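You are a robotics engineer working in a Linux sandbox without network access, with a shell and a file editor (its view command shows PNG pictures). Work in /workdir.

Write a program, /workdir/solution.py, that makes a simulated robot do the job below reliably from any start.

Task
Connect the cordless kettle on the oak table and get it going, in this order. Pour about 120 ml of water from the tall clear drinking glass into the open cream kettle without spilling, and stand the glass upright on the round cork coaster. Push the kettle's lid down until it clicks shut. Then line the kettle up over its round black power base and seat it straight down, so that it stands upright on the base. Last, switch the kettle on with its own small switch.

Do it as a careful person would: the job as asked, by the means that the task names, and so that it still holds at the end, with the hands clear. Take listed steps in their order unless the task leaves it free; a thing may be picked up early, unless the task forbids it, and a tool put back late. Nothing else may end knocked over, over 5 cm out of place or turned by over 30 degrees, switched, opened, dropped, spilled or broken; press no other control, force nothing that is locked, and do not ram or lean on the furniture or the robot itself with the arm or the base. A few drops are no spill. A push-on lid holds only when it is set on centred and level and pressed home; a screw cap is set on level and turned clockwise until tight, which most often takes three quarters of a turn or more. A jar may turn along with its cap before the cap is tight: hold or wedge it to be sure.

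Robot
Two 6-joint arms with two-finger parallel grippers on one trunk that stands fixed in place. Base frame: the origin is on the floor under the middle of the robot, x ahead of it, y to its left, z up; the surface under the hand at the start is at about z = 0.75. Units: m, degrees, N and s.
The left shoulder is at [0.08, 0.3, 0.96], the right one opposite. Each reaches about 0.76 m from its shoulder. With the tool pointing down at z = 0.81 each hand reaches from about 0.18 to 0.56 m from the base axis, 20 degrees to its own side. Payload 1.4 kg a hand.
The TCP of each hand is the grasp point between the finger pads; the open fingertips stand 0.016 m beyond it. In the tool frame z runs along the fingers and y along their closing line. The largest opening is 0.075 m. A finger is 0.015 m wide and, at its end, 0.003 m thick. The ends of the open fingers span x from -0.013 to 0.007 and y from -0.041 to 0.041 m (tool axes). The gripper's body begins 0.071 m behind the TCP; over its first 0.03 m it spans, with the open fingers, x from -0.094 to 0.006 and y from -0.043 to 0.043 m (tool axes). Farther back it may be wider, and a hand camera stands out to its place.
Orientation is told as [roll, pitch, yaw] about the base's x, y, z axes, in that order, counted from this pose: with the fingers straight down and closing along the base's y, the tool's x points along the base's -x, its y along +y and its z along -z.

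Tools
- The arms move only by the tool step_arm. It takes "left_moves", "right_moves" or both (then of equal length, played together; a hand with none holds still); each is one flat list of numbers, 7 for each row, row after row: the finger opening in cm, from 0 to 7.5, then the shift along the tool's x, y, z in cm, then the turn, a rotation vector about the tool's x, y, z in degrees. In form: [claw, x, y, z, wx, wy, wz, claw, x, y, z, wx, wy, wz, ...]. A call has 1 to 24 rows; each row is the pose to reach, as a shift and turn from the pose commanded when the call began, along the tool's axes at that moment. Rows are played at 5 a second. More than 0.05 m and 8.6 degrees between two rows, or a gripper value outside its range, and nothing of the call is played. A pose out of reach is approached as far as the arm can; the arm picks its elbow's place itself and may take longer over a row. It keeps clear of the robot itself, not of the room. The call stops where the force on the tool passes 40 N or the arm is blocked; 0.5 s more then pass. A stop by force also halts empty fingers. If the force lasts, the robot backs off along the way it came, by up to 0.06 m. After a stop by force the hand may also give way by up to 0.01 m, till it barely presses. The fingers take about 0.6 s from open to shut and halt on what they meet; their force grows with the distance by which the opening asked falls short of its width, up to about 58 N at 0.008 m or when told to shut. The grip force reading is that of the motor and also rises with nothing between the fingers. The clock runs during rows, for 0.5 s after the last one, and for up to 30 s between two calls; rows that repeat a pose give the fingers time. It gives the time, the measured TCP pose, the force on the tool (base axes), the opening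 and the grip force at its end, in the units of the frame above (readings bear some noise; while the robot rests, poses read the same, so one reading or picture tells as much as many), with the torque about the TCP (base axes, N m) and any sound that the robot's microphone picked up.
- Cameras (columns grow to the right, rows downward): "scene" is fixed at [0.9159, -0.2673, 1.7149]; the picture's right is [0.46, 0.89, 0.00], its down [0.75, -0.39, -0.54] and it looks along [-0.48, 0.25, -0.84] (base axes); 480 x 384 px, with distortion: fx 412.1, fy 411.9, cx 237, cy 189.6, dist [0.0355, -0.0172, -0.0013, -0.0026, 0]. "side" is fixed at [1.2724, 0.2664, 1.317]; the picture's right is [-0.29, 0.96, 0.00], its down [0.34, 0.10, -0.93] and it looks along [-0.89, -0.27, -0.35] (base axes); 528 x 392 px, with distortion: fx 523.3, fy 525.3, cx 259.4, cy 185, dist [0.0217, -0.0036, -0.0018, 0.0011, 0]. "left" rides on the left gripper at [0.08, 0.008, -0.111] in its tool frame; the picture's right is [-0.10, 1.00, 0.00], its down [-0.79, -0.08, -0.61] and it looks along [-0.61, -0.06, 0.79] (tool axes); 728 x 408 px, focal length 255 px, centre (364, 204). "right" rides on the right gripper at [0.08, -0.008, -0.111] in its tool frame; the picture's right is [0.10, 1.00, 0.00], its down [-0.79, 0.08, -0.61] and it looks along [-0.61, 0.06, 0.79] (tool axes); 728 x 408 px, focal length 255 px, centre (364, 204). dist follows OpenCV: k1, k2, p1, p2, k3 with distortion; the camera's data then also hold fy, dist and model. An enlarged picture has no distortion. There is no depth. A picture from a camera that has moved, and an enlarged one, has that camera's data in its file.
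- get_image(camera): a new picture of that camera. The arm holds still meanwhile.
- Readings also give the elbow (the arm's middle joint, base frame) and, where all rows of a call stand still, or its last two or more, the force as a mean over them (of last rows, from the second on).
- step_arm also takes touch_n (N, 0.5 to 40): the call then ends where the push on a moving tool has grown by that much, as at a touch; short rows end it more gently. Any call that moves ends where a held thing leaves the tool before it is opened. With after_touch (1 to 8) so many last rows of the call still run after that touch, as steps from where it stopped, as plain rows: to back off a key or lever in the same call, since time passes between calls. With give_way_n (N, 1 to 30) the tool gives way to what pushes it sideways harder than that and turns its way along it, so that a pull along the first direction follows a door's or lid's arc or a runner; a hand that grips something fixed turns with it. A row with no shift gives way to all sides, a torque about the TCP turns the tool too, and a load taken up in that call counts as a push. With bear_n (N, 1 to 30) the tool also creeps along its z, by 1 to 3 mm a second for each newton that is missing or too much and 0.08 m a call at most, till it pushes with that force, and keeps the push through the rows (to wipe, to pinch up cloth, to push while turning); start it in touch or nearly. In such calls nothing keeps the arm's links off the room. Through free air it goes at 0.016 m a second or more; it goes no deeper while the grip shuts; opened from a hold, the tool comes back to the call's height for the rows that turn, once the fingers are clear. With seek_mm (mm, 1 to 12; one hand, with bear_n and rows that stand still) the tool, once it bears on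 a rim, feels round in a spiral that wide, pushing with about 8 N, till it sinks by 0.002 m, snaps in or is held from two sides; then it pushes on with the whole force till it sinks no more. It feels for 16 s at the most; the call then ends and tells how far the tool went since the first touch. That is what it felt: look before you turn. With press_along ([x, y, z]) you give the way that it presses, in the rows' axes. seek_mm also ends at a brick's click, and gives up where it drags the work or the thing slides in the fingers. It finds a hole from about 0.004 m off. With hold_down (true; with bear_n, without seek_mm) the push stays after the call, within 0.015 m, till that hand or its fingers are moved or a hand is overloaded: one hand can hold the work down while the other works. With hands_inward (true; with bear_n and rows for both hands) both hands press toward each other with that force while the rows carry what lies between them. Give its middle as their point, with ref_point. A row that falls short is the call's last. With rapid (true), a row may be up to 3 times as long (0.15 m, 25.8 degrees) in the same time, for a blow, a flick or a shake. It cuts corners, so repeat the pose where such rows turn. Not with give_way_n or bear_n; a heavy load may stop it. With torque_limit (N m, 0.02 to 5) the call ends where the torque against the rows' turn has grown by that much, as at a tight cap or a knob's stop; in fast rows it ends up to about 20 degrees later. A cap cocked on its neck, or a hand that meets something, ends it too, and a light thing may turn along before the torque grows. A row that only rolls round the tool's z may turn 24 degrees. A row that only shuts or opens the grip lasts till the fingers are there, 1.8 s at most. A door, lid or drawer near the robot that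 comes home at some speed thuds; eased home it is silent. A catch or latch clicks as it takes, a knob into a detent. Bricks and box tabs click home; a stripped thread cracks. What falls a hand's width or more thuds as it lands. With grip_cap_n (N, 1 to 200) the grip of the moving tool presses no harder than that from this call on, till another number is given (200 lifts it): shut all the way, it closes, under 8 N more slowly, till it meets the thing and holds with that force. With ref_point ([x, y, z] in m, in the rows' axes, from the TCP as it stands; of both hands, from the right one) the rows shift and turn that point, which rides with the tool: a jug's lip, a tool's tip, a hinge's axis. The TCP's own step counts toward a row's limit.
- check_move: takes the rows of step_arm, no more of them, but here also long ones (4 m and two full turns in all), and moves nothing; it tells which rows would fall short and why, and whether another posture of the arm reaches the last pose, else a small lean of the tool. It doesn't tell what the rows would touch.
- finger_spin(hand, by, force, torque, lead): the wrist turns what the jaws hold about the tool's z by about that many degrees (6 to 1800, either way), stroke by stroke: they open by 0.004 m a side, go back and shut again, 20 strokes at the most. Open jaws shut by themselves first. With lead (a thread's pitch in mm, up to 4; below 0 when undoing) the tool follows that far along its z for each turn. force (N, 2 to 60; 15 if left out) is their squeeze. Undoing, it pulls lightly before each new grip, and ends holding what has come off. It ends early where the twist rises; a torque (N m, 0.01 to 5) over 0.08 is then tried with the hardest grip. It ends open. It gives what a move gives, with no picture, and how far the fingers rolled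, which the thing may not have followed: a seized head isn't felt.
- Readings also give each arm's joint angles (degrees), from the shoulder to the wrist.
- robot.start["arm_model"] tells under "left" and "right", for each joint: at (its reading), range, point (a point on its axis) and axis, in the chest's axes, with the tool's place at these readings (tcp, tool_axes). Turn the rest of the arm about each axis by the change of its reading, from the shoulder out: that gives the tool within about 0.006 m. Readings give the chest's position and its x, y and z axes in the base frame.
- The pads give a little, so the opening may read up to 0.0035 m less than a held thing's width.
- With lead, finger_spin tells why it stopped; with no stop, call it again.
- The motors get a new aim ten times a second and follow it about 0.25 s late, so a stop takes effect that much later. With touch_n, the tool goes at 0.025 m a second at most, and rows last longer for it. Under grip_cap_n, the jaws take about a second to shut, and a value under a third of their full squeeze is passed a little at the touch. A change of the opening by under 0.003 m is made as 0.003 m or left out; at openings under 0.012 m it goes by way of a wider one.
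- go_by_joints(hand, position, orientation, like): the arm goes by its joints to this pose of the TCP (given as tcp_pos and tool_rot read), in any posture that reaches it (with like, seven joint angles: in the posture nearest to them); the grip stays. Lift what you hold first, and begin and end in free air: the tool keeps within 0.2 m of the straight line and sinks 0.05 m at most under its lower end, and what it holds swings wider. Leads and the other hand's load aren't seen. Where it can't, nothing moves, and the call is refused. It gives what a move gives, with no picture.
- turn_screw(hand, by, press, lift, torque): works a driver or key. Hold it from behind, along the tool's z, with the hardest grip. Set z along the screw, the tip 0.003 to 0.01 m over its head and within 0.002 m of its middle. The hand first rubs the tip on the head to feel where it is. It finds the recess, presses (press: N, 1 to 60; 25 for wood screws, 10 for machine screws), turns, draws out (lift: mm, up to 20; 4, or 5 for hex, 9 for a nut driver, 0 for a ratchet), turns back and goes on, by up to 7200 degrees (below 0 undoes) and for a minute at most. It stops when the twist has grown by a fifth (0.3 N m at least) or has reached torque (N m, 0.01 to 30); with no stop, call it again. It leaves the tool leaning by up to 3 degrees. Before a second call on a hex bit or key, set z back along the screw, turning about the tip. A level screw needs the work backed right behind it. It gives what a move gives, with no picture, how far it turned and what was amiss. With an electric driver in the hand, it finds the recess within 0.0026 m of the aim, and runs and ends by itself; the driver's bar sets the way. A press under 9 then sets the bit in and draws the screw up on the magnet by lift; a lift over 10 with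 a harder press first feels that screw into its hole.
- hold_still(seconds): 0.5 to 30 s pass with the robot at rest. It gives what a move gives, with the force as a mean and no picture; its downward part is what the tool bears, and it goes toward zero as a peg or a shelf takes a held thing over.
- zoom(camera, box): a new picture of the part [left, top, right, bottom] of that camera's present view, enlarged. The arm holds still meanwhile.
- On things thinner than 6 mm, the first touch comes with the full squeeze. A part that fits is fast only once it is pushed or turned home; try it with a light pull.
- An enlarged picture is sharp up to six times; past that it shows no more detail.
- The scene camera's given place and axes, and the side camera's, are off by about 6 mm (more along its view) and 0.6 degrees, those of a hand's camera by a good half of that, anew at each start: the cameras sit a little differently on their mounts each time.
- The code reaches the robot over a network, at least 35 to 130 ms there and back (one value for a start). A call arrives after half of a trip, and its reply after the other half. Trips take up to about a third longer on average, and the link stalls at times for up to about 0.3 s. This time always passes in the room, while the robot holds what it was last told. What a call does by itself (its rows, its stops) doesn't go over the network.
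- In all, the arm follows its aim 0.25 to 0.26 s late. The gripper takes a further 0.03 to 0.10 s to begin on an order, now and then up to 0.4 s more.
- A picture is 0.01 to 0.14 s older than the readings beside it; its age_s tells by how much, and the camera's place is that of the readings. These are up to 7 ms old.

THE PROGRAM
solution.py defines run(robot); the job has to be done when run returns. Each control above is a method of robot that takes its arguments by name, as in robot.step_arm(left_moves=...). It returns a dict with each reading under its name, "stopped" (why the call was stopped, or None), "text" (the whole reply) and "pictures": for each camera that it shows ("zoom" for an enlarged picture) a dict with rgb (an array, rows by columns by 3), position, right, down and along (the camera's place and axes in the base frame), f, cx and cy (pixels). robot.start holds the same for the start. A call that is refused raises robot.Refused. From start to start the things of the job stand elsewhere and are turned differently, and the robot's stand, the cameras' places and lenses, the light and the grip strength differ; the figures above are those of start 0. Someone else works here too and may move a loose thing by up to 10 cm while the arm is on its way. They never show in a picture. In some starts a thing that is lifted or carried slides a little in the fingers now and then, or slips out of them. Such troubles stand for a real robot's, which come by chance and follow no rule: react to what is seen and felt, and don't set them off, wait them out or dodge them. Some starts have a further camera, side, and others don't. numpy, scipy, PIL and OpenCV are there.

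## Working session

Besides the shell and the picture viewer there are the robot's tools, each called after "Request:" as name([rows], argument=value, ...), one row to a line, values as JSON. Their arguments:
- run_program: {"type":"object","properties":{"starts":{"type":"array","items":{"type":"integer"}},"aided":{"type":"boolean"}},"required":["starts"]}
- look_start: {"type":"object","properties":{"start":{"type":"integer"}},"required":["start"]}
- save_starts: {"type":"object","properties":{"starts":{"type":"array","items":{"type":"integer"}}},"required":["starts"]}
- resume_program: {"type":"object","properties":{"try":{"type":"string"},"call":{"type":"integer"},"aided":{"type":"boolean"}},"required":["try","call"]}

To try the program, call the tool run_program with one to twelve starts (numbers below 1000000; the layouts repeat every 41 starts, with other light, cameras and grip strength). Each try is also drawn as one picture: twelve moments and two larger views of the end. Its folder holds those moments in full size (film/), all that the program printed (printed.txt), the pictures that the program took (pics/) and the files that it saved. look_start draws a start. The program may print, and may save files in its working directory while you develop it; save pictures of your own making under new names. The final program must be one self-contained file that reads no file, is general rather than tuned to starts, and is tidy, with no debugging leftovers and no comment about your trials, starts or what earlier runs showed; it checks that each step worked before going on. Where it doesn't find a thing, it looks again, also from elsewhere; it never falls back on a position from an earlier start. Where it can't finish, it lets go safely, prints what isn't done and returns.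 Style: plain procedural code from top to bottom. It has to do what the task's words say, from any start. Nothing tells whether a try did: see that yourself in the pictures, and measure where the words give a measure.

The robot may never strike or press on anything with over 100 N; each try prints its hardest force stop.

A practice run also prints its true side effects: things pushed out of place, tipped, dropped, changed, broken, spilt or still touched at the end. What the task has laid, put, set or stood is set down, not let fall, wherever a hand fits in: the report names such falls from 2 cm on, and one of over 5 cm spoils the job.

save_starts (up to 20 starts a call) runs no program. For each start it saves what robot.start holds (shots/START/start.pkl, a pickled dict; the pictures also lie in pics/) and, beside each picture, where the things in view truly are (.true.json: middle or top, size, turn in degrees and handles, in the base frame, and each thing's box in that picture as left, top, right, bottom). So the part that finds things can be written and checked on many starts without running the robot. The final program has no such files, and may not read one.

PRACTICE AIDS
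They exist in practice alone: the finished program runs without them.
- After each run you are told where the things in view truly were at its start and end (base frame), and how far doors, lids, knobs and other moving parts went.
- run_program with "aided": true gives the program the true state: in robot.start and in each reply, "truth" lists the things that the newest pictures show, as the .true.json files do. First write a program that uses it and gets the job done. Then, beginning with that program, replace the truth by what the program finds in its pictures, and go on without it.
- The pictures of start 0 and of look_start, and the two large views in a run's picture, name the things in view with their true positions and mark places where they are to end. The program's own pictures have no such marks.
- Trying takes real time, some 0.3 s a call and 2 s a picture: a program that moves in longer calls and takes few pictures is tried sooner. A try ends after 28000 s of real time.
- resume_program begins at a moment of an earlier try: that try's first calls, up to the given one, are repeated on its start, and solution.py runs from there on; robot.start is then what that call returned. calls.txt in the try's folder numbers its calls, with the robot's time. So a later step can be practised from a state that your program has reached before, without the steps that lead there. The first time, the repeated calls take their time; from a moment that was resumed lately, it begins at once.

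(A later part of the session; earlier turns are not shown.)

```bash
cd /workdir && cat dev/mk.sh && wc -l src/* && cat src/p1*
```

```text
#!/bin/bash
cd /workdir; if [ "$1" = final ]; then cat src/p[1-9].py > solution.py; else cat src/p[1-9].py "$@" dev/harness.py > solution.py; fi; python -c "import ast;ast.parse(open('solution.py').read())"; wc -l solution.py
  360 src/p1.py
  391 src/p2.py
  283 src/p3.py
  250 src/p4.py
  633 src/p5.py
 1917 total
"""Fill the kettle from the glass, shut its lid, seat it on its base and switch it on.

Lengths are in metres and angles in radians, unless a name or comment says otherwise.
Poses are 4 x 4 matrices in the base frame; most helpers take whole arrays of them.
"""
import cv2
import numpy as np
from scipy.sparse.csgraph import dijkstra
from scipy.spatial import ConvexHull
from scipy.spatial.transform import Rotation

DEG = np.pi / 180
TABLE = 0.75
HANDS = {"left": 1.0, "right": -1.0}

# What the program knows at the moment: the robot, its last reply and the estimates.
now = {}


# ---------------------------------------------------------------- geometry

def unit(v):
    return v / np.maximum(np.linalg.norm(v, axis=-1, keepdims=True), 1e-12)


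def wrap(angle):
    return (angle + np.pi) % (2 * np.pi) - np.pi


def rot(axis, angle):
    angle = np.asarray(angle, float)
    i, j = (axis + 1) % 3, (axis + 2) % 3
    T = np.zeros(angle.shape + (4, 4)) + np.eye(4)
    T[..., i, i] = T[..., j, j] = np.cos(angle)
    T[..., j, i], T[..., i, j] = np.sin(angle), -np.sin(angle)
    return T


def at(x=0.0, y=0.0, z=0.0):
    x, y, z = np.broadcast_arrays(x, y, z)
    T = np.zeros(x.shape + (4, 4)) + np.eye(4)
    T[..., 0, 3], T[..., 1, 3], T[..., 2, 3] = x, y, z
    return T


def pose_of(six):
    """Poses from x, y, z and the turns about x, y and z."""
    x, y, z, a, b, c = np.moveaxis(six, -1, 0)
    return at(x, y, z) @ rot(0, a) @ rot(1, b) @ rot(2, c)


def six_of(T):
    return np.r_[T[:3, 3], Rotation.from_matrix(T[:3, :3]).as_euler("XYZ")]


def inv(T):
    return np.linalg.inv(T)


def place(T, points):
    return points @ np.swapaxes(T[..., :3, :3], -1, -2) + T[..., None, :3, 3]


def pointing(heading, down):
    """Tool axes with the fingers along a heading, that far below level, closing sideways."""
    return rot(2, heading) @ rot(1, np.pi / 2 + np.asarray(down))


def yaw_of(T):
    return np.arctan2(T[..., 1, 0], T[..., 0, 0])


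def tilt_of(T):
    return np.arccos(np.clip(T[..., 2, 2], -1, 1))


def apart(A, B):
    """The level distance between two poses."""
    return np.linalg.norm(A[..., :2, 3] - B[..., :2, 3], axis=-1)


def unlike(A, B):
    """How much two upright poses differ in place and heading, as a length."""
    return apart(A, B) + 0.1 * abs(wrap(yaw_of(A) - yaw_of(B)))


def turn_between(A, B):
    return Rotation.from_matrix(A[:3, :3].T @ B[:3, :3]).as_rotvec()


def line(A, B, step=0.02, angle=5 * DEG):
    """Evenly spaced poses after A, up to B."""
    turn, shift = turn_between(A, B), B[:3, 3] - A[:3, 3]
    count = int(max(np.linalg.norm(shift) / step, np.linalg.norm(turn) / angle)) + 1
    t = np.arange(1, count + 1)[:, None] / count
    poses = at(*(A[:3, 3] + t * shift).T)
    poses[:, :3, :3] = A[:3, :3] @ Rotation.from_rotvec(t * turn).as_matrix()
    return poses


def grid(*axes):
    """All combinations of the given values, as one flat array for each."""
    return [a.ravel() for a in np.meshgrid(*axes, indexing="ij")]


def rings(*radii_and_heights, count=48):
    a = np.arange(count) * 2 * np.pi / count
    return np.vstack([np.c_[r * np.cos(a), r * np.sin(a), z + 0 * a] for r, z in radii_and_heights])


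# ---------------------------------------------------------------- the arms

UPPER_ARM, FOREARM, FOREARM_BEND, WRIST = 0.264, 0.25224, 13.76 * DEG, 0.074
WRIST_TO_TCP = at(0.0442, 0, 0.1664)
TCP_TO_TIP = at(z=0.016)
LOWEST = np.array([-120, -85, 28, -85, -83, -114]) * DEG
HIGHEST = np.array([120, 115, 171, 85, 83, 114]) * DEG
STIFFNESS = np.array([80, 80, 80, 10, 10, 10.0])  # N m per radian


def arm_root(hand):
    return at(0.06, 0.3 * HANDS[hand], 0.96)


def links(hand, q):
    """Upper arm, forearm, wrist link and TCP for swing, lift, elbow, pitch, side and roll."""
    swing, lift, elbow, pitch, side, roll = np.moveaxis(q, -1, 0)
    upper = arm_root(hand) @ rot(2, swing) @ at(0.02) @ rot(1, lift)
    fore = upper @ at(z=UPPER_ARM) @ rot(1, elbow - FOREARM_BEND)
    wrist = fore @ at(z=FOREARM) @ rot(1, pitch + FOREARM_BEND)
    return upper, fore, wrist, wrist @ at(z=WRIST) @ rot(0, -side) @ rot(2, roll) @ WRIST_TO_TCP


def solve_arm(hand, T):
    """The elbow-up joint angles for a pose of the TCP; out of reach, the elbow is straight."""
    T = inv(arm_root(hand)) @ T @ inv(WRIST_TO_TCP)
    swing = np.arctan2(T[..., 1, 3], T[..., 0, 3])
    T = rot(2, -swing) @ T
    side = np.arcsin(np.clip(T[..., 1, 2], -1, 1))
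    slope = np.arctan2(T[..., 0, 2], T[..., 2, 2])
    rest = rot(0, side) @ rot(1, -slope) @ T
    out, up = T[..., 0, 3] - 0.02 - WRIST * np.sin(slope), T[..., 2, 3] - WRIST * np.cos(slope)
    cosine = (out ** 2 + up ** 2 - UPPER_ARM ** 2 - FOREARM ** 2) / (2 * UPPER_ARM * FOREARM)
    bend = np.arccos(np.clip(cosine, -1, 1))
    lift = np.arctan2(out, up) - np.arctan2(FOREARM * np.sin(bend), UPPER_ARM + FOREARM * np.cos(bend))
    elbow, roll = bend + FOREARM_BEND, np.arctan2(rest[..., 1, 0], rest[..., 0, 0])
    return np.stack([swing, lift, elbow, wrap(slope - lift - elbow), side, roll], -1)


def joint_room(q):
    return np.minimum(q - LOWEST, HIGHEST - q).min(-1)


def read_joints(hand):
    q, s = np.radians(now["reply"][hand + "_joint angles"]), HANDS[hand]
    return np.array([-s * q[0], q[1], q[3], q[4], s * (q[5] - np.pi / 2), -s * q[6]])


def read_opening(hand):
    return now["reply"][hand + "_grip_width"]


def sag_per_newton(hand, q, centre):
    """How far the soft joints give way to a weight that hangs at a point of the tool."""
    upper, fore, wrist, tool = links(hand, q)
    hub = wrist @ at(z=WRIST)
    weight = place(tool, centre[None])[..., 0, :]
    joints = [(upper, upper[..., :3, 1]), (fore, fore[..., :3, 1]), (wrist, wrist[..., :3, 1]),
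              (hub, -wrist[..., :3, 0]), (hub, tool[..., :3, 2])]
    torques = [np.sum(axis * np.cross(weight - T[..., :3, 3], [0, 0, -1]), -1) for T, axis in joints]
    return np.stack([0 * torques[0]] + torques, -1) / STIFFNESS


# Balls (x, y, z, radius) that cover the gripper and the links, each in its own frame.
PALM = np.c_[np.array(grid(np.linspace(-0.091, 0.003, 5), np.linspace(-0.045, 0.045, 4), [-0.074, -0.095])).T,
             np.full(40, 0.004)]
HAND_BACK = np.array([(-0.044, 0, z, 0.032) for z in (-0.12, -0.145, -0.17)]
                     + [(x, 0, -0.118, 0.008) for x in (0.01, 0.035, 0.06)] + [(0.087, 0, -0.119, 0.022)])
LINK_BALLS = [np.array([(0, 0, z, 0.05) for z in (0.03, 0.09, 0.15, 0.21, 0.264)]),
              np.array([(0, 0, z, 0.04) for z in (0.05, 0.1, 0.15, 0.2, 0.25)]),
              np.array([(0, 0, 0.04, 0.035), (-0.06, 0, 0.074, 0.035)])]
# Cuts through a finger: z, least x, greatest x, thickness.
FINGER_CUTS = [(0.016, -0.008, 0.006, 0.003), (0.0, -0.02, 0.008, 0.005), (-0.02, -0.033, 0.01, 0.01),
               (-0.04, -0.05, 0.012, 0.016), (-0.055, -0.07, 0.013, 0.02), (-0.067, -0.094, 0.014, 0.022)]
# The outline of a fingertip from the hand's camera: along its inner side, round its end and back.
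FINGER_EDGE = np.array([(-0.029, 0, -0.021), (-0.0155, 0, 0.0045), (-0.0045, 0, 0.0155), (0.006, 0.0005, 0.016),
                        (0.006, 0.0023, 0.0158), (0.006, 0.0056, 0), (0.006, 0.0089, -0.015)])
CAMERA_SPOT = np.array([0.08, 0, -0.111])
WIDEST = 0.075


def finger_points(opening, side):
    return np.array([(x, side * (opening / 2 + y), z) for z, low, high, thick in FINGER_CUTS
                     for x in np.linspace(low, high, int((high - low) / 0.03) + 2) for y in (0, thick)])


def arm_balls(hand, q):
    """Centres and radii of the balls that cover an arm, without its fingers."""
    groups = LINK_BALLS + [np.vstack([HAND_BACK, PALM])]
    centres = [place(stand(hand) @ T, balls[:, :3]) for T, balls in zip(links(hand, q), groups)]
    return np.concatenate(centres, -2), np.vstack(groups)[:, 3]


# ---------------------------------------------------------------- the things

# Each thing's origin is the middle of its foot. The kettle's x points to its handle.
GLASS_RADIUS, GLASS_HEIGHT, BORE, GLASS_FLOOR = 0.03, 0.176, 0.0281, 0.01
COASTER_HEIGHT = 0.006
BASE_RADIUS, BASE_SEAT, BASE_RIM = 0.0895, 0.017, 0.023
KETTLE_RADIUS, KETTLE_HEIGHT = 0.078, 0.196
KETTLE_PROFILE = [(0.078, 0.0169), (0.078, 0.028), (0.0771, 0.04), (0.0724, 0.085), (0.0605, 0.19)]
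HANDLE_PATH = np.array([(0.06, 0, 0.1782), (0.09, 0, 0.18), (0.105, 0, 0.1782), (0.1155, 0, 0.1695),
                        (0.1221, 0, 0.151), (0.1265, 0, 0.079), (0.1235, 0, 0.06), (0.114, 0, 0.0485),
                        (0.097, 0, 0.0418), (0.075, 0, 0.0372)])
HANDLE_RADIUS = 0.0112
LID_OPEN = 81.8 * DEG
SWITCH = rot(2, -60 * DEG) @ at(0.1124, 0, 0.0228)

# How a part looks. Those from CLEAR on hide nothing; a mark is a dark spot, such as the open mouth.
DARK, CREAM, CORK, WHITE, CLEAR, RIM, MARK, GREY = range(8)


def lid_pose(angle):
    return at(0.062, 0, 0.199) @ rot(1, angle) @ at(-0.062, 0, -0.199)


def part(points, shade):
    """A convex part: its corners, its face planes and its shade."""
    planes = np.unique(ConvexHull(points, qhull_options="QJ").equations.round(4), axis=0)
    return points, planes, shade


def kettle_parts(lid):
    ball = HANDLE_RADIUS * rings(*[(np.cos(a), np.sin(a)) for a in np.arange(-3, 4) * 0.45], count=14)
    cover = rings((0.0585, 0.199), (0.0585, 0.2015), (0.0523, 0.1924))
    cover[:, 0] = np.maximum(cover[:, 0], -0.0419)
    knob = rings((0.01, 0.2173), (0.01, 0.2259), count=12) - [0.0129, 0, 0]
    paddle = np.array(grid([-0.0133, 0.0133], [-0.012, 0.012], [-0.0022, 0.0022])).T
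    parts = [part(rings(*KETTLE_PROFILE), CREAM), part(rings((0.0775, 0.0024), (0.0785, 0.0169)), DARK),
             part(place(lid_pose(lid), cover), DARK), part(place(lid_pose(lid), knob), DARK),
             part(place(SWITCH, paddle), DARK)]
    parts += [part(np.vstack([a + ball, b + ball]), DARK) for a, b in zip(HANDLE_PATH, HANDLE_PATH[1:])]
    return parts + [part(rings((0.055, 0.196), (0.055, 0.1962)), MARK)] * (lid > 0)


def all_parts(lid):
    bowl = rings((0.025, 0.0), (0.041, 0.017), (0.0445, 0.032), (0.0425, 0.046), (0.039, 0.064), (0.018, 0.075))
    return {"kettle": kettle_parts(lid),
            "base": [part(rings((0.0902, 0.0026), (BASE_RADIUS, BASE_RIM)), DARK)],
            "coaster": [part(rings((0.05, 0.0005), (0.05, COASTER_HEIGHT)), CORK)],
            "glass": [part(rings((0.0295, 0.002), (0.0295, 0.17)), CLEAR),
                      part(rings((0.029, 0.1755), (0.029, GLASS_HEIGHT)), RIM)],
            "bowl": [part(bowl, WHITE)]}


# ---------------------------------------------------------------- the estimate

# One Gaussian estimate holds the errors of the arms (joint zeros, footing, camera mount), those
# of the fixed cameras, the error of the present picture alone, and the poses of the things.
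THINGS = ["kettle", "base", "coaster", "glass", "bowl"]
SLOT = {"left": slice(0, 18), "right": slice(18, 36)}
SLOT.update({name: slice(36 + 6 * i, 42 + 6 * i) for i, name in enumerate(["scene", "side", "shake"] + THINGS)})
SIZE = SLOT[THINGS[-1]].stop


def spread(metres, degrees):
    return np.r_[np.broadcast_to(metres, 3), np.broadcast_to(degrees, 3) * DEG]


def forget(name, value, sigma):
    """Replace one block of the estimate by a value that is only known that well."""
    slot = SLOT[name]
    now["x"][slot] = value
    now["P"][slot, :] = now["P"][:, slot] = 0
    now["P"][slot, slot] = np.diag(np.square(sigma) + 1e-12)


def loosen(name, sigma):
    now["P"] = now["P"].copy()
    now["P"][SLOT[name], SLOT[name]] += np.diag(np.square(sigma))


def snapshot():
    return now["x"].copy(), now["P"].copy()


def restore(kept):
    now.update(x=kept[0].copy(), P=kept[1].copy(), shaken=None)


def set_lid(angle):
    now.update(lid=angle, parts=all_parts(angle))


def begin_estimate():
    now.update(x=np.zeros(SIZE), P=np.eye(SIZE) * 1e-12, known=set(), shaken=None)
    set_lid(LID_OPEN)
    for hand in HANDS:
        forget(hand, 0, np.r_[np.array([1.2, 1.2, 1.2, 3, 3, 3]) * DEG, spread(0.007, 0.7), spread(0.003, 0.35)])
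    for camera in ("scene", "side"):
        forget(camera, 0, spread([0.006, 0.006, 0.012], 0.5))


def resting(name, x, y, yaw):
    """The poses that a thing takes when it is left at these places: on the table, or on what lies there."""
    T = at(x, y, TABLE)
    if name == "glass" and "coaster" in now["known"]:
        T = T @ at(z=COASTER_HEIGHT * (apart(T, pose("coaster")) < 0.045))
    if name == "kettle" and "base" in now["known"]:
        dx, dy = x - pose("base")[0, 3], y - pose("base")[1, 3]
        past_rim, away = np.hypot(dx, dy) - BASE_RADIUS, np.arctan2(dy, dx)
        lean = np.arctan2(BASE_RIM, past_rim + KETTLE_RADIUS) * (past_rim > 0) * (past_rim < KETTLE_RADIUS)
        height = np.where(past_rim > 0, KETTLE_RADIUS * np.sin(lean), BASE_SEAT + 0.002)
        T = T @ at(z=height) @ rot(2, away) @ rot(1, lean) @ rot(2, -away)
    return T @ rot(2, yaw)


def touches_base(T):
    return "base" in now["known"] and apart(T, pose("base")) < BASE_RADIUS + KETTLE_RADIUS + 0.005


def stands_at(name, T, metres, degrees):
    """Note that a thing rests about at this place and heading."""
    T = resting(name, T[0, 3], T[1, 3], yaw_of(T))
    sigma = spread([metres, metres, 0], [0, 0, degrees if name == "kettle" else 0])
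    if name == "kettle" and touches_base(T):
        sigma += spread([0, 0, 0.003], [2.5, 2.5, 0]) * (1 + 5 * tilt_of(T))
    forget(name, six_of(T), sigma)
    now["known"].add(name)


def pose(name):
    return pose_of(now["x"][SLOT[name]])


def stand(hand, x=None):
    """The small pose by which the whole arm is out of place."""
    errors = (now["x"] if x is None else x)[..., SLOT[hand]]
    return arm_root(hand) @ pose_of(errors[..., 6:12]) @ inv(arm_root(hand))


def joint_zeros(hand):
    return now["x"][SLOT[hand]][:6]


def true_joints(hand):
    return read_joints(hand) + joint_zeros(hand)


def tool_at(hand, q):
    return stand(hand) @ links(hand, q)[3]


def joints_for(hand, T):
    return solve_arm(hand, inv(stand(hand)) @ T)


def tool_pose(hand):
    return tool_at(hand, true_joints(hand))
```

```bash
cd /workdir && cat src/p2.py
```

```text
# ---------------------------------------------------------------- pictures

def make_view(camera, picture):
    T = at(*picture["position"])
    T[:3, :3] = Rotation.from_matrix(np.array([picture[k] for k in ("right", "down", "along")]).T).as_matrix()
    view = {"camera": camera, "rgb": np.asarray(picture["rgb"], np.float32), "given": T, "maps": {},
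            "f": np.array([picture["f"], picture.get("fy", picture["f"])]), "dist": picture.get("dist"),
            "centre": np.array([picture["cx"], picture["cy"]]) - 0.5,
            "joints": {hand: read_joints(hand) for hand in HANDS}}
    if camera in HANDS:
        view["mount"] = inv(links(camera, read_joints(camera))[3]) @ T
    view["free"] = free_of_robot(view)
    return view


def camera_pose(view, x=None):
    x = now["x"] if x is None else x
    camera, errors = view["camera"], x[..., SLOT[view["camera"]]]
    if camera not in HANDS:
        return view["given"] @ pose_of(errors) @ pose_of(x[..., SLOT["shake"]])
    tool = stand(camera, x) @ links(camera, view["joints"][camera] + errors[..., :6])[3]
    return tool @ view["mount"] @ pose_of(errors[..., 12:]) @ pose_of(x[..., SLOT["shake"]])


def to_pixels(view, points):
    """Pixels of points that are given in the camera's frame."""
    xy = points[..., :2] / np.maximum(points[..., 2:], 1e-3)
    if view["dist"] is not None:
        k1, k2, p1, p2, k3 = view["dist"]
        x, y = xy[..., 0], xy[..., 1]
        r2 = np.minimum(x * x + y * y, 1.5)
        k = 1 + r2 * (k1 + r2 * (k2 + r2 * k3))
        xy = np.stack([x * k + 2 * p1 * x * y + p2 * (r2 + 2 * x * x),
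                       y * k + p1 * (r2 + 2 * y * y) + 2 * p2 * x * y], -1)
    return xy * view["f"] + view["centre"]


def project(view, points):
    return to_pixels(view, place(inv(camera_pose(view)), points))


def sample(image, uv):
    flat = np.clip(uv, -9, 9999).astype(np.float32).reshape(len(uv), -1, 2)
    chunks = [cv2.remap(image, flat[i:i + 30000], None, cv2.INTER_LINEAR) for i in range(0, len(flat), 30000)]
    return np.concatenate(chunks).reshape(uv.shape[:-1] + image.shape[2:])


def free_of_robot(view):
    """Marks the pixels of a new view that show neither arm and are not at its border."""
    free = np.zeros(view["rgb"].shape[:2], np.uint8)
    free[3:-3, 3:-3] = 1
    to_camera = inv(camera_pose(view))
    for hand in HANDS:
        centres, radii = arm_balls(hand, true_joints(hand))
        centres = place(to_camera, centres)
        for centre, uv, radius in zip(centres, to_pixels(view, centres), radii):
            if centre[2] > 2 * radius + 0.02 and np.abs(uv).max() < 3000:
                cv2.circle(free, (int(uv[0]), int(uv[1])), int(view["f"][0] * radius / centre[2]) + 2, 0, -1)
        palm = np.vstack([PALM[:, :3], [(0.012, -0.03, -0.053), (0.012, 0.03, -0.053)]])
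        for points in [finger_points(read_opening(hand), side) for side in (-1, 1)] + [palm]:
            points = place(to_camera @ tool_pose(hand), points)
            if points[:, 2].min() > 0.02:
                polygon = cv2.convexHull(to_pixels(view, points).astype(np.int32))
                cv2.fillConvexPoly(free, polygon, 0)
                cv2.polylines(free, [polygon], True, 0, 9)
    return free


def silhouette(corners, eye, step):
    """Points along the outline of a convex part as seen from the eye, and their outward normals."""
    middle = corners.mean(0)
    along = unit(middle - eye)
    across = unit(np.cross(along, [0.01, 0.02, 1]))
    rays = (corners - eye) @ np.array([across, np.cross(along, across), along]).T
    order = cv2.convexHull((rays[:, :2] / np.maximum(rays[:, 2:], 1e-3)).astype(np.float32), returnPoints=False)
    loop = corners[np.r_[order.ravel(), order.ravel()[0]]]
    lengths = np.r_[0, np.cumsum(np.linalg.norm(np.diff(unit(loop - eye), axis=0), axis=1))]
    marks = np.arange(0.5 * step, lengths[-1] * np.linalg.norm(middle - eye), step) / np.linalg.norm(middle - eye)
    i = np.clip(np.searchsorted(lengths, marks) - 1, 0, len(loop) - 2)
    edges = loop[i + 1] - loop[i]
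    points = loop[i] + edges * ((marks - lengths[i]) / (lengths[i + 1] - lengths[i] + 1e-12))[:, None]
    normals = unit(np.cross(edges, points - eye))
    return points, normals * np.sign(np.sum(normals * (points - middle), 1))[:, None]


def ray_entry(planes, eye, rays):
    """The share of each ray at which it enters a convex part; infinite where it misses."""
    slope = rays @ planes[:, :3].T
    share = -(planes[:, :3] @ eye + planes[:, 3]) / np.where(np.abs(slope) < 1e-12, 1e-12, slope)
    enter, leave = np.where(slope < 0, share, 0).max(1), np.where(slope >= 0, share, np.inf).min(1)
    return np.where(enter < leave, enter, np.inf)


def outline(name, T, eye, step=0.005):
    """The edges that a thing at T shows to the eye: points and normals in its frame, and shades."""
    own_eye = place(inv(T), eye[None])[0]
    pieces = [silhouette(corners, own_eye, step) for corners, _, _ in now["parts"][name]]
    points, normals = np.vstack([p for p, _ in pieces]), np.vstack([n for _, n in pieces])
    shades = np.concatenate([np.full(len(p), shade) for (p, _), (_, _, shade) in zip(pieces, now["parts"][name])])
    beside = place(T, points + 0.0012 * normals)
    black = (shades == DARK) | (shades == MARK)
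    seen = np.ones(len(points), bool)
    for other, U in [(name, T)] + [(other, pose(other)) for other in now["known"] - {name}]:
        local = place(inv(U), np.vstack([eye, beside]))
        for _, planes, shade in now["parts"][other]:
            if shade < CLEAR or (shade == CLEAR and other != name):
                entry = ray_entry(planes, local[0], local[1:] - local[0])
                seen &= (entry > 0.985) & ~(black & (shade == DARK) & np.isfinite(entry))
    seen &= (shades != CLEAR) | (points[:, 2] < 0.169)
    seen &= (shades != WHITE) | (points[:, 2] > 0.024)
    if name == "kettle":
        seen &= ~((shades == CREAM) & (points[:, 2] > 0.178)) & ~((shades == MARK) & (points[:, 0] < -0.045))
    return points[seen], normals[seen], shades[seen]


def finger_outline():
    """The edges of the wide open fingertips as their own camera sees them."""
    corners = FINGER_EDGE + [0, WIDEST / 2, 0]
    shares = np.linspace(0.1, 0.9, 6)[:, None, None]
    points = (corners[:-1] + shares * np.diff(corners, axis=0)).reshape(-1, 3)
    normals = unit(np.cross(np.tile(np.diff(corners, axis=0), (6, 1)), points - CAMERA_SPOT))
    mirror = [1, -1, 1]
    return np.vstack([points, points * mirror]), np.vstack([normals, normals * mirror]), np.full(2 * len(points), GREY)


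def picture_maps(view, blur):
    """Maps of brightness gradient, of edge direction and of how well each shade fits the colour."""
    if blur not in view["maps"]:
        logs = np.log(view["rgb"] + 20)
        light, warmth = logs.mean(-1), logs[..., 0] - logs[..., 2]
        smooth = cv2.GaussianBlur(np.dstack([light, 1.5 * warmth, 2.5 * (logs[..., 1] - light)]), (0, 0), blur)
        gx, gy = [cv2.Sobel(smooth, cv2.CV_32F, *order) * (blur / 3) for order in ((1, 0), (0, 1))]
        xx, yy, xy = [cv2.GaussianBlur((a * b).sum(-1), (0, 0), blur) for a, b in ((gx, gx), (gy, gy), (gx, gy))]
        bright = np.clip((light - 4.3) / 0.3, 0, 1)
        fits = np.dstack([(4.95 - light) / 0.35, np.minimum(bright, (0.55 - warmth) / 0.15),
                          np.minimum(bright, (warmth - 0.22) / 0.15), np.minimum(bright, (0.33 - warmth) / 0.15)])
        fits = cv2.dilate(cv2.GaussianBlur(np.clip(fits, 0, 1), (0, 0), 0.7), np.ones((2 * int(blur) + 1,) * 2))
        view["maps"][blur] = (np.dstack([gx[..., 0], gy[..., 0], xx - yy, 2 * xy]),
                              np.dstack([xx + yy, view["free"]]), fits)
    return view["maps"][blur]


def edge_scores(view, uv, normals, shades, blur):
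    """How well each outline point lies on an edge of its kind (up to 1), and whether it is in view."""
    first, second, fits = picture_maps(view, blur)
    normals = normals.astype(np.float32)
    g, (energy, free) = sample(first, uv), np.moveaxis(sample(second, uv), -1, 0)
    nx, ny = normals[..., 0], normals[..., 1]
    lined_up = (g[..., 2] * (nx * nx - ny * ny) + g[..., 3] * (2 * nx * ny)) / (energy + 0.03 ** 2)
    lined_up = lined_up * np.where(lined_up > 0, (1 + lined_up) / 2, np.float32(0.4))
    shades = np.where(shades == MARK, DARK, shades)
    rise = np.tanh((g[..., 0] * nx + g[..., 1] * ny) / 0.3) * np.maximum(lined_up, 0.2)
    fit = sample(fits, uv - 2 * normals)[..., np.arange(len(shades)), np.minimum(shades, WHITE)]
    fit = np.where(shades >= CLEAR, 1, fit)
    return (fit * np.where(np.isin(shades, (DARK, GREY)), rise, lined_up) - 0.4 * (1 - fit)) * free, free


def in_camera(view, name, x):
    if name == "fingers":
        return inv(view["mount"] @ pose_of(x[..., SLOT[view["camera"]]][..., 12:]))
    return inv(camera_pose(view, x)) @ pose_of(x[..., SLOT[name]])


def trace(view, name):
    """Pixels, normals and shades of a thing's outline in a view, and how the pixels follow the estimate."""
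    points, normals, shades = finger_outline() if name == "fingers" else outline(
        name, pose(name), camera_pose(view)[:3, 3])
    T = in_camera(view, name, now["x"] + np.vstack([np.zeros(SIZE), 1e-5 * np.eye(SIZE)]))
    spots = place(T, points)
    uv = to_pixels(view, spots)
    near = (spots[0, :, 2] > 0.03) & ((uv[0] > -25) & (uv[0] < np.array(view["free"].shape[::-1]) + 25)).all(1)
    normals = normals @ T[0, :3, :3].T
    return (uv[0, near], unit(normals[near, :2]), shades[near],
            np.moveaxis((uv[1:, near] - uv[0, near]) / 1e-5, 0, -1), view["f"][0] / spots[0, near, 2])


def search_nearby(view, name):
    """Move the estimate, within its uncertainty, to where a thing's outline best lies on edges."""
    uv, normals, shades, J, _ = [a[::2] for a in trace(view, name)]
    root = np.linalg.cholesky(now["P"] + 1e-14 * np.eye(SIZE))
    _, sizes, ways = np.linalg.svd((J @ root).reshape(-1, SIZE) / np.sqrt(len(uv)), full_matrices=False)
    ways, sizes = root @ ways[sizes > 0.8].T, sizes[sizes > 0.8]
    if len(sizes) == 0:
        return
    moves = (J @ ways).reshape(-1, len(sizes)).astype(np.float32)
    random = np.random.default_rng(0)
    tries = random.normal(size=(int(np.clip(5 * np.prod(1 + sizes / 1.5), 200, 12000)), len(sizes))) * 1.2
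    tries[0] = 0
    for blur, scatter in ((2.5, 3.0), (2.5, 2.0), (1.2, 1.2), (1.2, 0.7), (1.2, 0)):
        shifted = uv.astype(np.float32) + (tries.astype(np.float32) @ moves.T).reshape(len(tries), -1, 2)
        scores = edge_scores(view, shifted, normals, shades, blur)[0].sum(1) - 0.3 * np.sum(tries ** 2, 1)
        best = tries[np.argsort(-scores)[:25]]
        steps = random.normal(size=(25, 30, len(sizes))) * np.minimum(scatter / sizes, 0.5)
        tries = np.vstack([best, (best[:, None] + steps).reshape(-1, len(sizes))])
    now["x"] = now["x"] + ways @ tries[0]


def nearest_edges(view, uv, normals, shades, reach):
    """For each outline point, the distance along its normal to the best edge; NaN without one."""
    offsets = np.arange(-reach - 1.5, reach + 1.6, 0.5)
    sideways = np.array([-1.5, 0, 1.5])[:, None] * normals[:, None, None, ::-1] * [1, -1]
    spots = uv[:, None, None] + offsets[:, None, None] * normals[:, None, None] + sideways
    colours = sample(cv2.GaussianBlur(view["rgb"], (0, 0), 0.7), spots).mean(2)
    steps = colours[:, 3:-1] - colours[:, 1:-3]
    rise = steps.mean(-1)
    change = np.linalg.norm(steps, axis=-1) / 1.7 + 1.5 * np.linalg.norm(steps - rise[..., None], axis=-1)
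    dark = np.isin(shades, (DARK, MARK, GREY))[:, None]
    edge = np.where(dark, rise, change)
    strength = np.where(dark, rise * 60 / (colours.mean(-1)[:, :-4] + 20), change)
    peak = (edge[:, 1:-1] >= edge[:, :-2]) & (edge[:, 1:-1] >= edge[:, 2:]) & (strength[:, 1:-1] > 3)
    merit = peak * np.minimum(strength, 20 + 0.1 * strength)[:, 1:-1] * np.exp(-(offsets[3:-3] / reach) ** 2)
    rows, best = np.arange(len(uv)), merit.argmax(1)
    a, b, c = [edge[rows, best + i] for i in range(3)]
    found = offsets[3:-3][best] + 0.5 * np.clip(0.5 * (a - c) / np.minimum(a - 2 * b + c, -1e-6), -0.5, 0.5)
    return np.where((merit[rows, best] > 0) & (sample(view["free"], uv[:, None])[:, 0] > 0), found, np.nan)


def fit_outline(view, name, prior):
    """Fit the estimate to the edges near a thing's outline; gives the covariance that goes with it."""
    covariance = now["P"]
    for reach in (5, 3, 3):
        uv, normals, shades, J, scale = trace(view, name)
        if len(uv) < 10:
            break
        sigma = np.hypot(0.4, scale * np.choose(shades, [0.4, 0.5, 0.6, 10, 1, 0.7, 0.7, 0.2]) / 1000)
        gap = nearest_edges(view, uv, normals, shades, reach)
        good = np.isfinite(gap)
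        H = np.sum(J * normals[..., None], 1)[good] / sigma[good, None]
        gap = gap[good] / sigma[good]
        step = np.zeros(SIZE)
        for _ in range(6):
            weights = 1 / (1 + ((gap - H @ step) / (0.5 * reach)) ** 2) ** 2 / 9
            covariance = np.linalg.solve(np.eye(SIZE) + now["P"] @ (H.T * weights) @ H, now["P"])
            step = prior - now["x"] + covariance @ (H.T @ (weights * (gap - H @ (prior - now["x"]))))
        now["x"] = now["x"] + step
    return (covariance + covariance.T) / 2


LEAST_SUPPORT = {"kettle": 0.4, "base": 0.45, "coaster": 0.3, "glass": 0.25, "bowl": 0.3, "fingers": 0.42}
SURE, FOUND = 0.08, 0.15


def outline_scores(view, name):
    """The edge scores and the shades of those points of a thing's outline that are in view."""
    uv, normals, shades, _, _ = trace(view, name)
    if len(uv) < 25:
        return np.zeros(0), np.zeros(0)
    scores, free = edge_scores(view, uv[None], normals, shades, 1.2)
    return scores[0, free[0] > 0], shades[free[0] > 0]


def support(view, name):
    """By how much a thing's outline lies on edges better than is needed; 0 if too little of it is in view."""
    scores, shades = outline_scores(view, name)
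    if len(scores) < (60 if name == "kettle" else 25):
        return 0.0
    on_rim = scores[shades == RIM]
    return min(scores.mean(), on_rim.mean() if len(on_rim) > 12 else 1) - LEAST_SUPPORT[name]


def take_in(view, name):
    """Update the estimate from a thing's outline in a view, if it is there. Gives its support."""
    if now["shaken"] is not view:
        forget("shake", 0, spread(0.0012, 0.2) if view["camera"] in HANDS else spread(0.0003, 0.02))
        now["shaken"] = view
    if len(trace(view, name)[0]) < 25:
        return 0.0
    prior = now["x"]
    search_nearby(view, name)
    covariance = fit_outline(view, name, prior)
    merit = support(view, name)
    now["x"], now["P"] = (now["x"], covariance) if merit > 0 else (prior, now["P"])
    # The side camera looks across other things on the table, so what it does not see counts for little.
    return max(merit, -0.05) if view["camera"] == "side" else merit


def place_scores(view, name, x, y, yaw, blur):
    """Summed edge scores, and the count of points in view, of a thing standing at each of these near places."""
    camera = camera_pose(view)
    middle = np.argmin(np.hypot(x - x.mean(), y - y.mean()))
    facing = np.arctan2(camera[1, 3] - y, camera[0, 3] - x)
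    poses = resting(name, x, y, yaw if name == "kettle" else facing)
    points, normals, shades = outline(name, poses[middle], camera[:3, 3], 0.01 if name == "kettle" else 0.007)
    if len(points) < 5:
        return 0 * x, 0 * x
    T = inv(camera) @ poses
    uv = to_pixels(view, place(T, points).astype(np.float32))
    scores, free = edge_scores(view, uv, unit((normals @ T[middle, :3, :3].T)[:, :2]), shades, blur)
    return scores.sum(1), free.sum(1)


def best_place(views, name, x, y, yaw, blur):
    scores, counts = np.sum([place_scores(view, name, x, y, yaw, blur) for view in views], 0)
    scores = scores / (counts + 10 + 10 * len(views))
    return scores.max(), x[scores.argmax()], y[scores.argmax()], yaw


def search_table(views, name, low, high):
    """The pose between two corners of the table at which a thing best fits all the views."""
    step, tile, turn = (0.008, 0.16, 15 * DEG) if name == "kettle" else (0.004, 0.072, 2 * np.pi)
    corners = grid(np.arange(low[0], high[0], tile), np.arange(low[1], high[1], tile), np.arange(0, 6.2, turn))
    rough = [best_place(views, name, *grid(x + np.arange(0, tile, step), y + np.arange(0, tile, step)), yaw,
                        1.2 if name == "glass" else 2.5) for x, y, yaw in zip(*corners)]
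    near = np.linspace(-step, step, 9)
    _, x, y, yaw = max(best_place(views, name, *grid(x + near, y + near), yaw + more, 1.2)
                       for _, x, y, yaw in sorted(rough)[-6:]
                       for more in (np.arange(-2, 3) * turn / 4 if name == "kettle" else [0]))
    return at(x, y, TABLE) @ rot(2, yaw)


def find(name, views, low, high):
    """Search the views for a thing, and keep the place that most of them bear out; tells whether there is one."""
    before, known = snapshot(), name in now["known"]
    groups = [[view for view in views if view["camera"] == camera] for camera in ("scene", "side", *HANDS)]
    groups = [[]] * known + [group for group in groups if group] + [views]
    tried, best = [], (FOUND, before)
    for group in groups:
        restore(before)
        T = search_table(group, name, low, high) if group else pose(name)
        if name != "kettle":
            T = at(*T[:3, 3]) @ rot(2, yaw_of(pose(name)))
        if any(unlike(T, other) < 0.02 for other in tried):
            continue
        stands_at(name, T, 0.012, 5)
        rest = [view for view in views if not any(view is other for other in group)]
        merits = [take_in(view, name) for view in group + rest]
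        if min(merits) >= 0:
            tried.append(pose(name))
        best = max(best, (sum(merits), snapshot()), key=lambda entry: entry[0])
        if min(merits) >= 0 and sum(merit > SURE for merit in merits) >= np.clip(len(views) - 1, 2, 4):
            break
    restore(best[1])
    if best[0] == FOUND and not known:
        now["known"].discard(name)
    return best[0] > FOUND


def ring_pixels(view, radius, heights, level):
    """Pixels and outward normals of rings in the glass, and how far each normal points up the glass."""
    G = pose("glass")
    ring = rings((radius, 0), count=72)
    ring[:, 2] = -level * ring[:, :2] @ G[2, :2] / G[2, 2]
    uv = project(view, place(G @ at(z=heights), ring))
    normals = unit((np.roll(uv, 1, 1) - np.roll(uv, -1, 1))[..., ::-1] * [1, -1])
    normals *= np.sign(np.sum(normals * (uv - uv.mean(1, keepdims=True)), -1, keepdims=True))
    return uv, normals, np.sum(normals * unit(uv[-1] - uv[0]), -1)


def mean_in_view(scores, free, weights):
    return np.sum(scores * free * weights, 1) / np.maximum(np.sum(free * weights, 1), 0.5 * weights.sum(1))


def clearest(heights, scores):
    """The height at which the scores peak, and by how much they pass those at any other."""
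    near = np.abs(heights - heights[scores.argmax()]) < 0.006
    peak = near * np.maximum(scores - 0.7 * scores.max(), 0) + 1e-9
    return np.average(heights, weights=peak), scores.max() - np.max(scores[~near], initial=0.1)


def rim_between_fingers(view, lowest, highest):
    """The height at which the holding hand's camera shows the glass's rim, a thin dark line, and how clearly."""
    heights = np.arange(lowest, highest, 0.0005)
    uv, normals, up = ring_pixels(view, 0.029, heights, False)
    light = cv2.GaussianBlur(np.log(view["rgb"] + 20).mean(-1), (0, 0), 0.6)
    scores = []
    for aside in np.arange(-3, 4, 1.5):
        inside, on, outside = [sample(light, uv + [aside, 0] + k * normals) for k in (-2, 0, 2)]
        darker = np.maximum(np.minimum(inside, outside) - on, 0)
        scores.append(np.average(np.tanh(darker / 0.02), 1, np.maximum(-up, 0)))
    return clearest(heights, np.max(scores, 0))


def water_level(view, lowest, highest):
    """The height of the water over the glass's foot, taken from the rim if that shows, and how clear it is.

    The surface shows as a disc that is greener and darker than what lies beyond its far and near edges.
    """
    if take_in(view, "glass") <= 0:
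        return 0.0, -1.0
    heights = GLASS_HEIGHT + np.arange(-0.012, 0.012, 0.00025)
    uv, normals, up = ring_pixels(view, 0.029, heights, False)
    rim, rim_clear = clearest(heights, mean_in_view(*edge_scores(view, uv, normals, np.full(72, RIM), 1.2), up ** 2))
    heights = np.arange(lowest, highest, 0.00025)
    uv, normals, up = ring_pixels(view, BORE - 0.0003, heights, True)
    logs = cv2.GaussianBlur(np.log(view["rgb"] + 20), (0, 0), 0.8)
    steps = np.mean([sample(logs, uv + k * normals) - sample(logs, uv - k * normals) for k in (1.5, 2.5)], 0)
    scores = 0.7 * np.tanh((steps[..., 0] - steps[..., 1]) / 0.02) + 0.3 * np.tanh(steps.mean(-1) / 0.06)
    arcs = [mean_in_view(scores, sample(view["free"], uv), np.maximum(side * up, 0)) for side in (-1, 1)]
    water, clear = clearest(heights, np.minimum(*arcs))
    return (water - rim + GLASS_HEIGHT, clear) if rim_clear > 0.12 else (water, 0.6 * clear)
```

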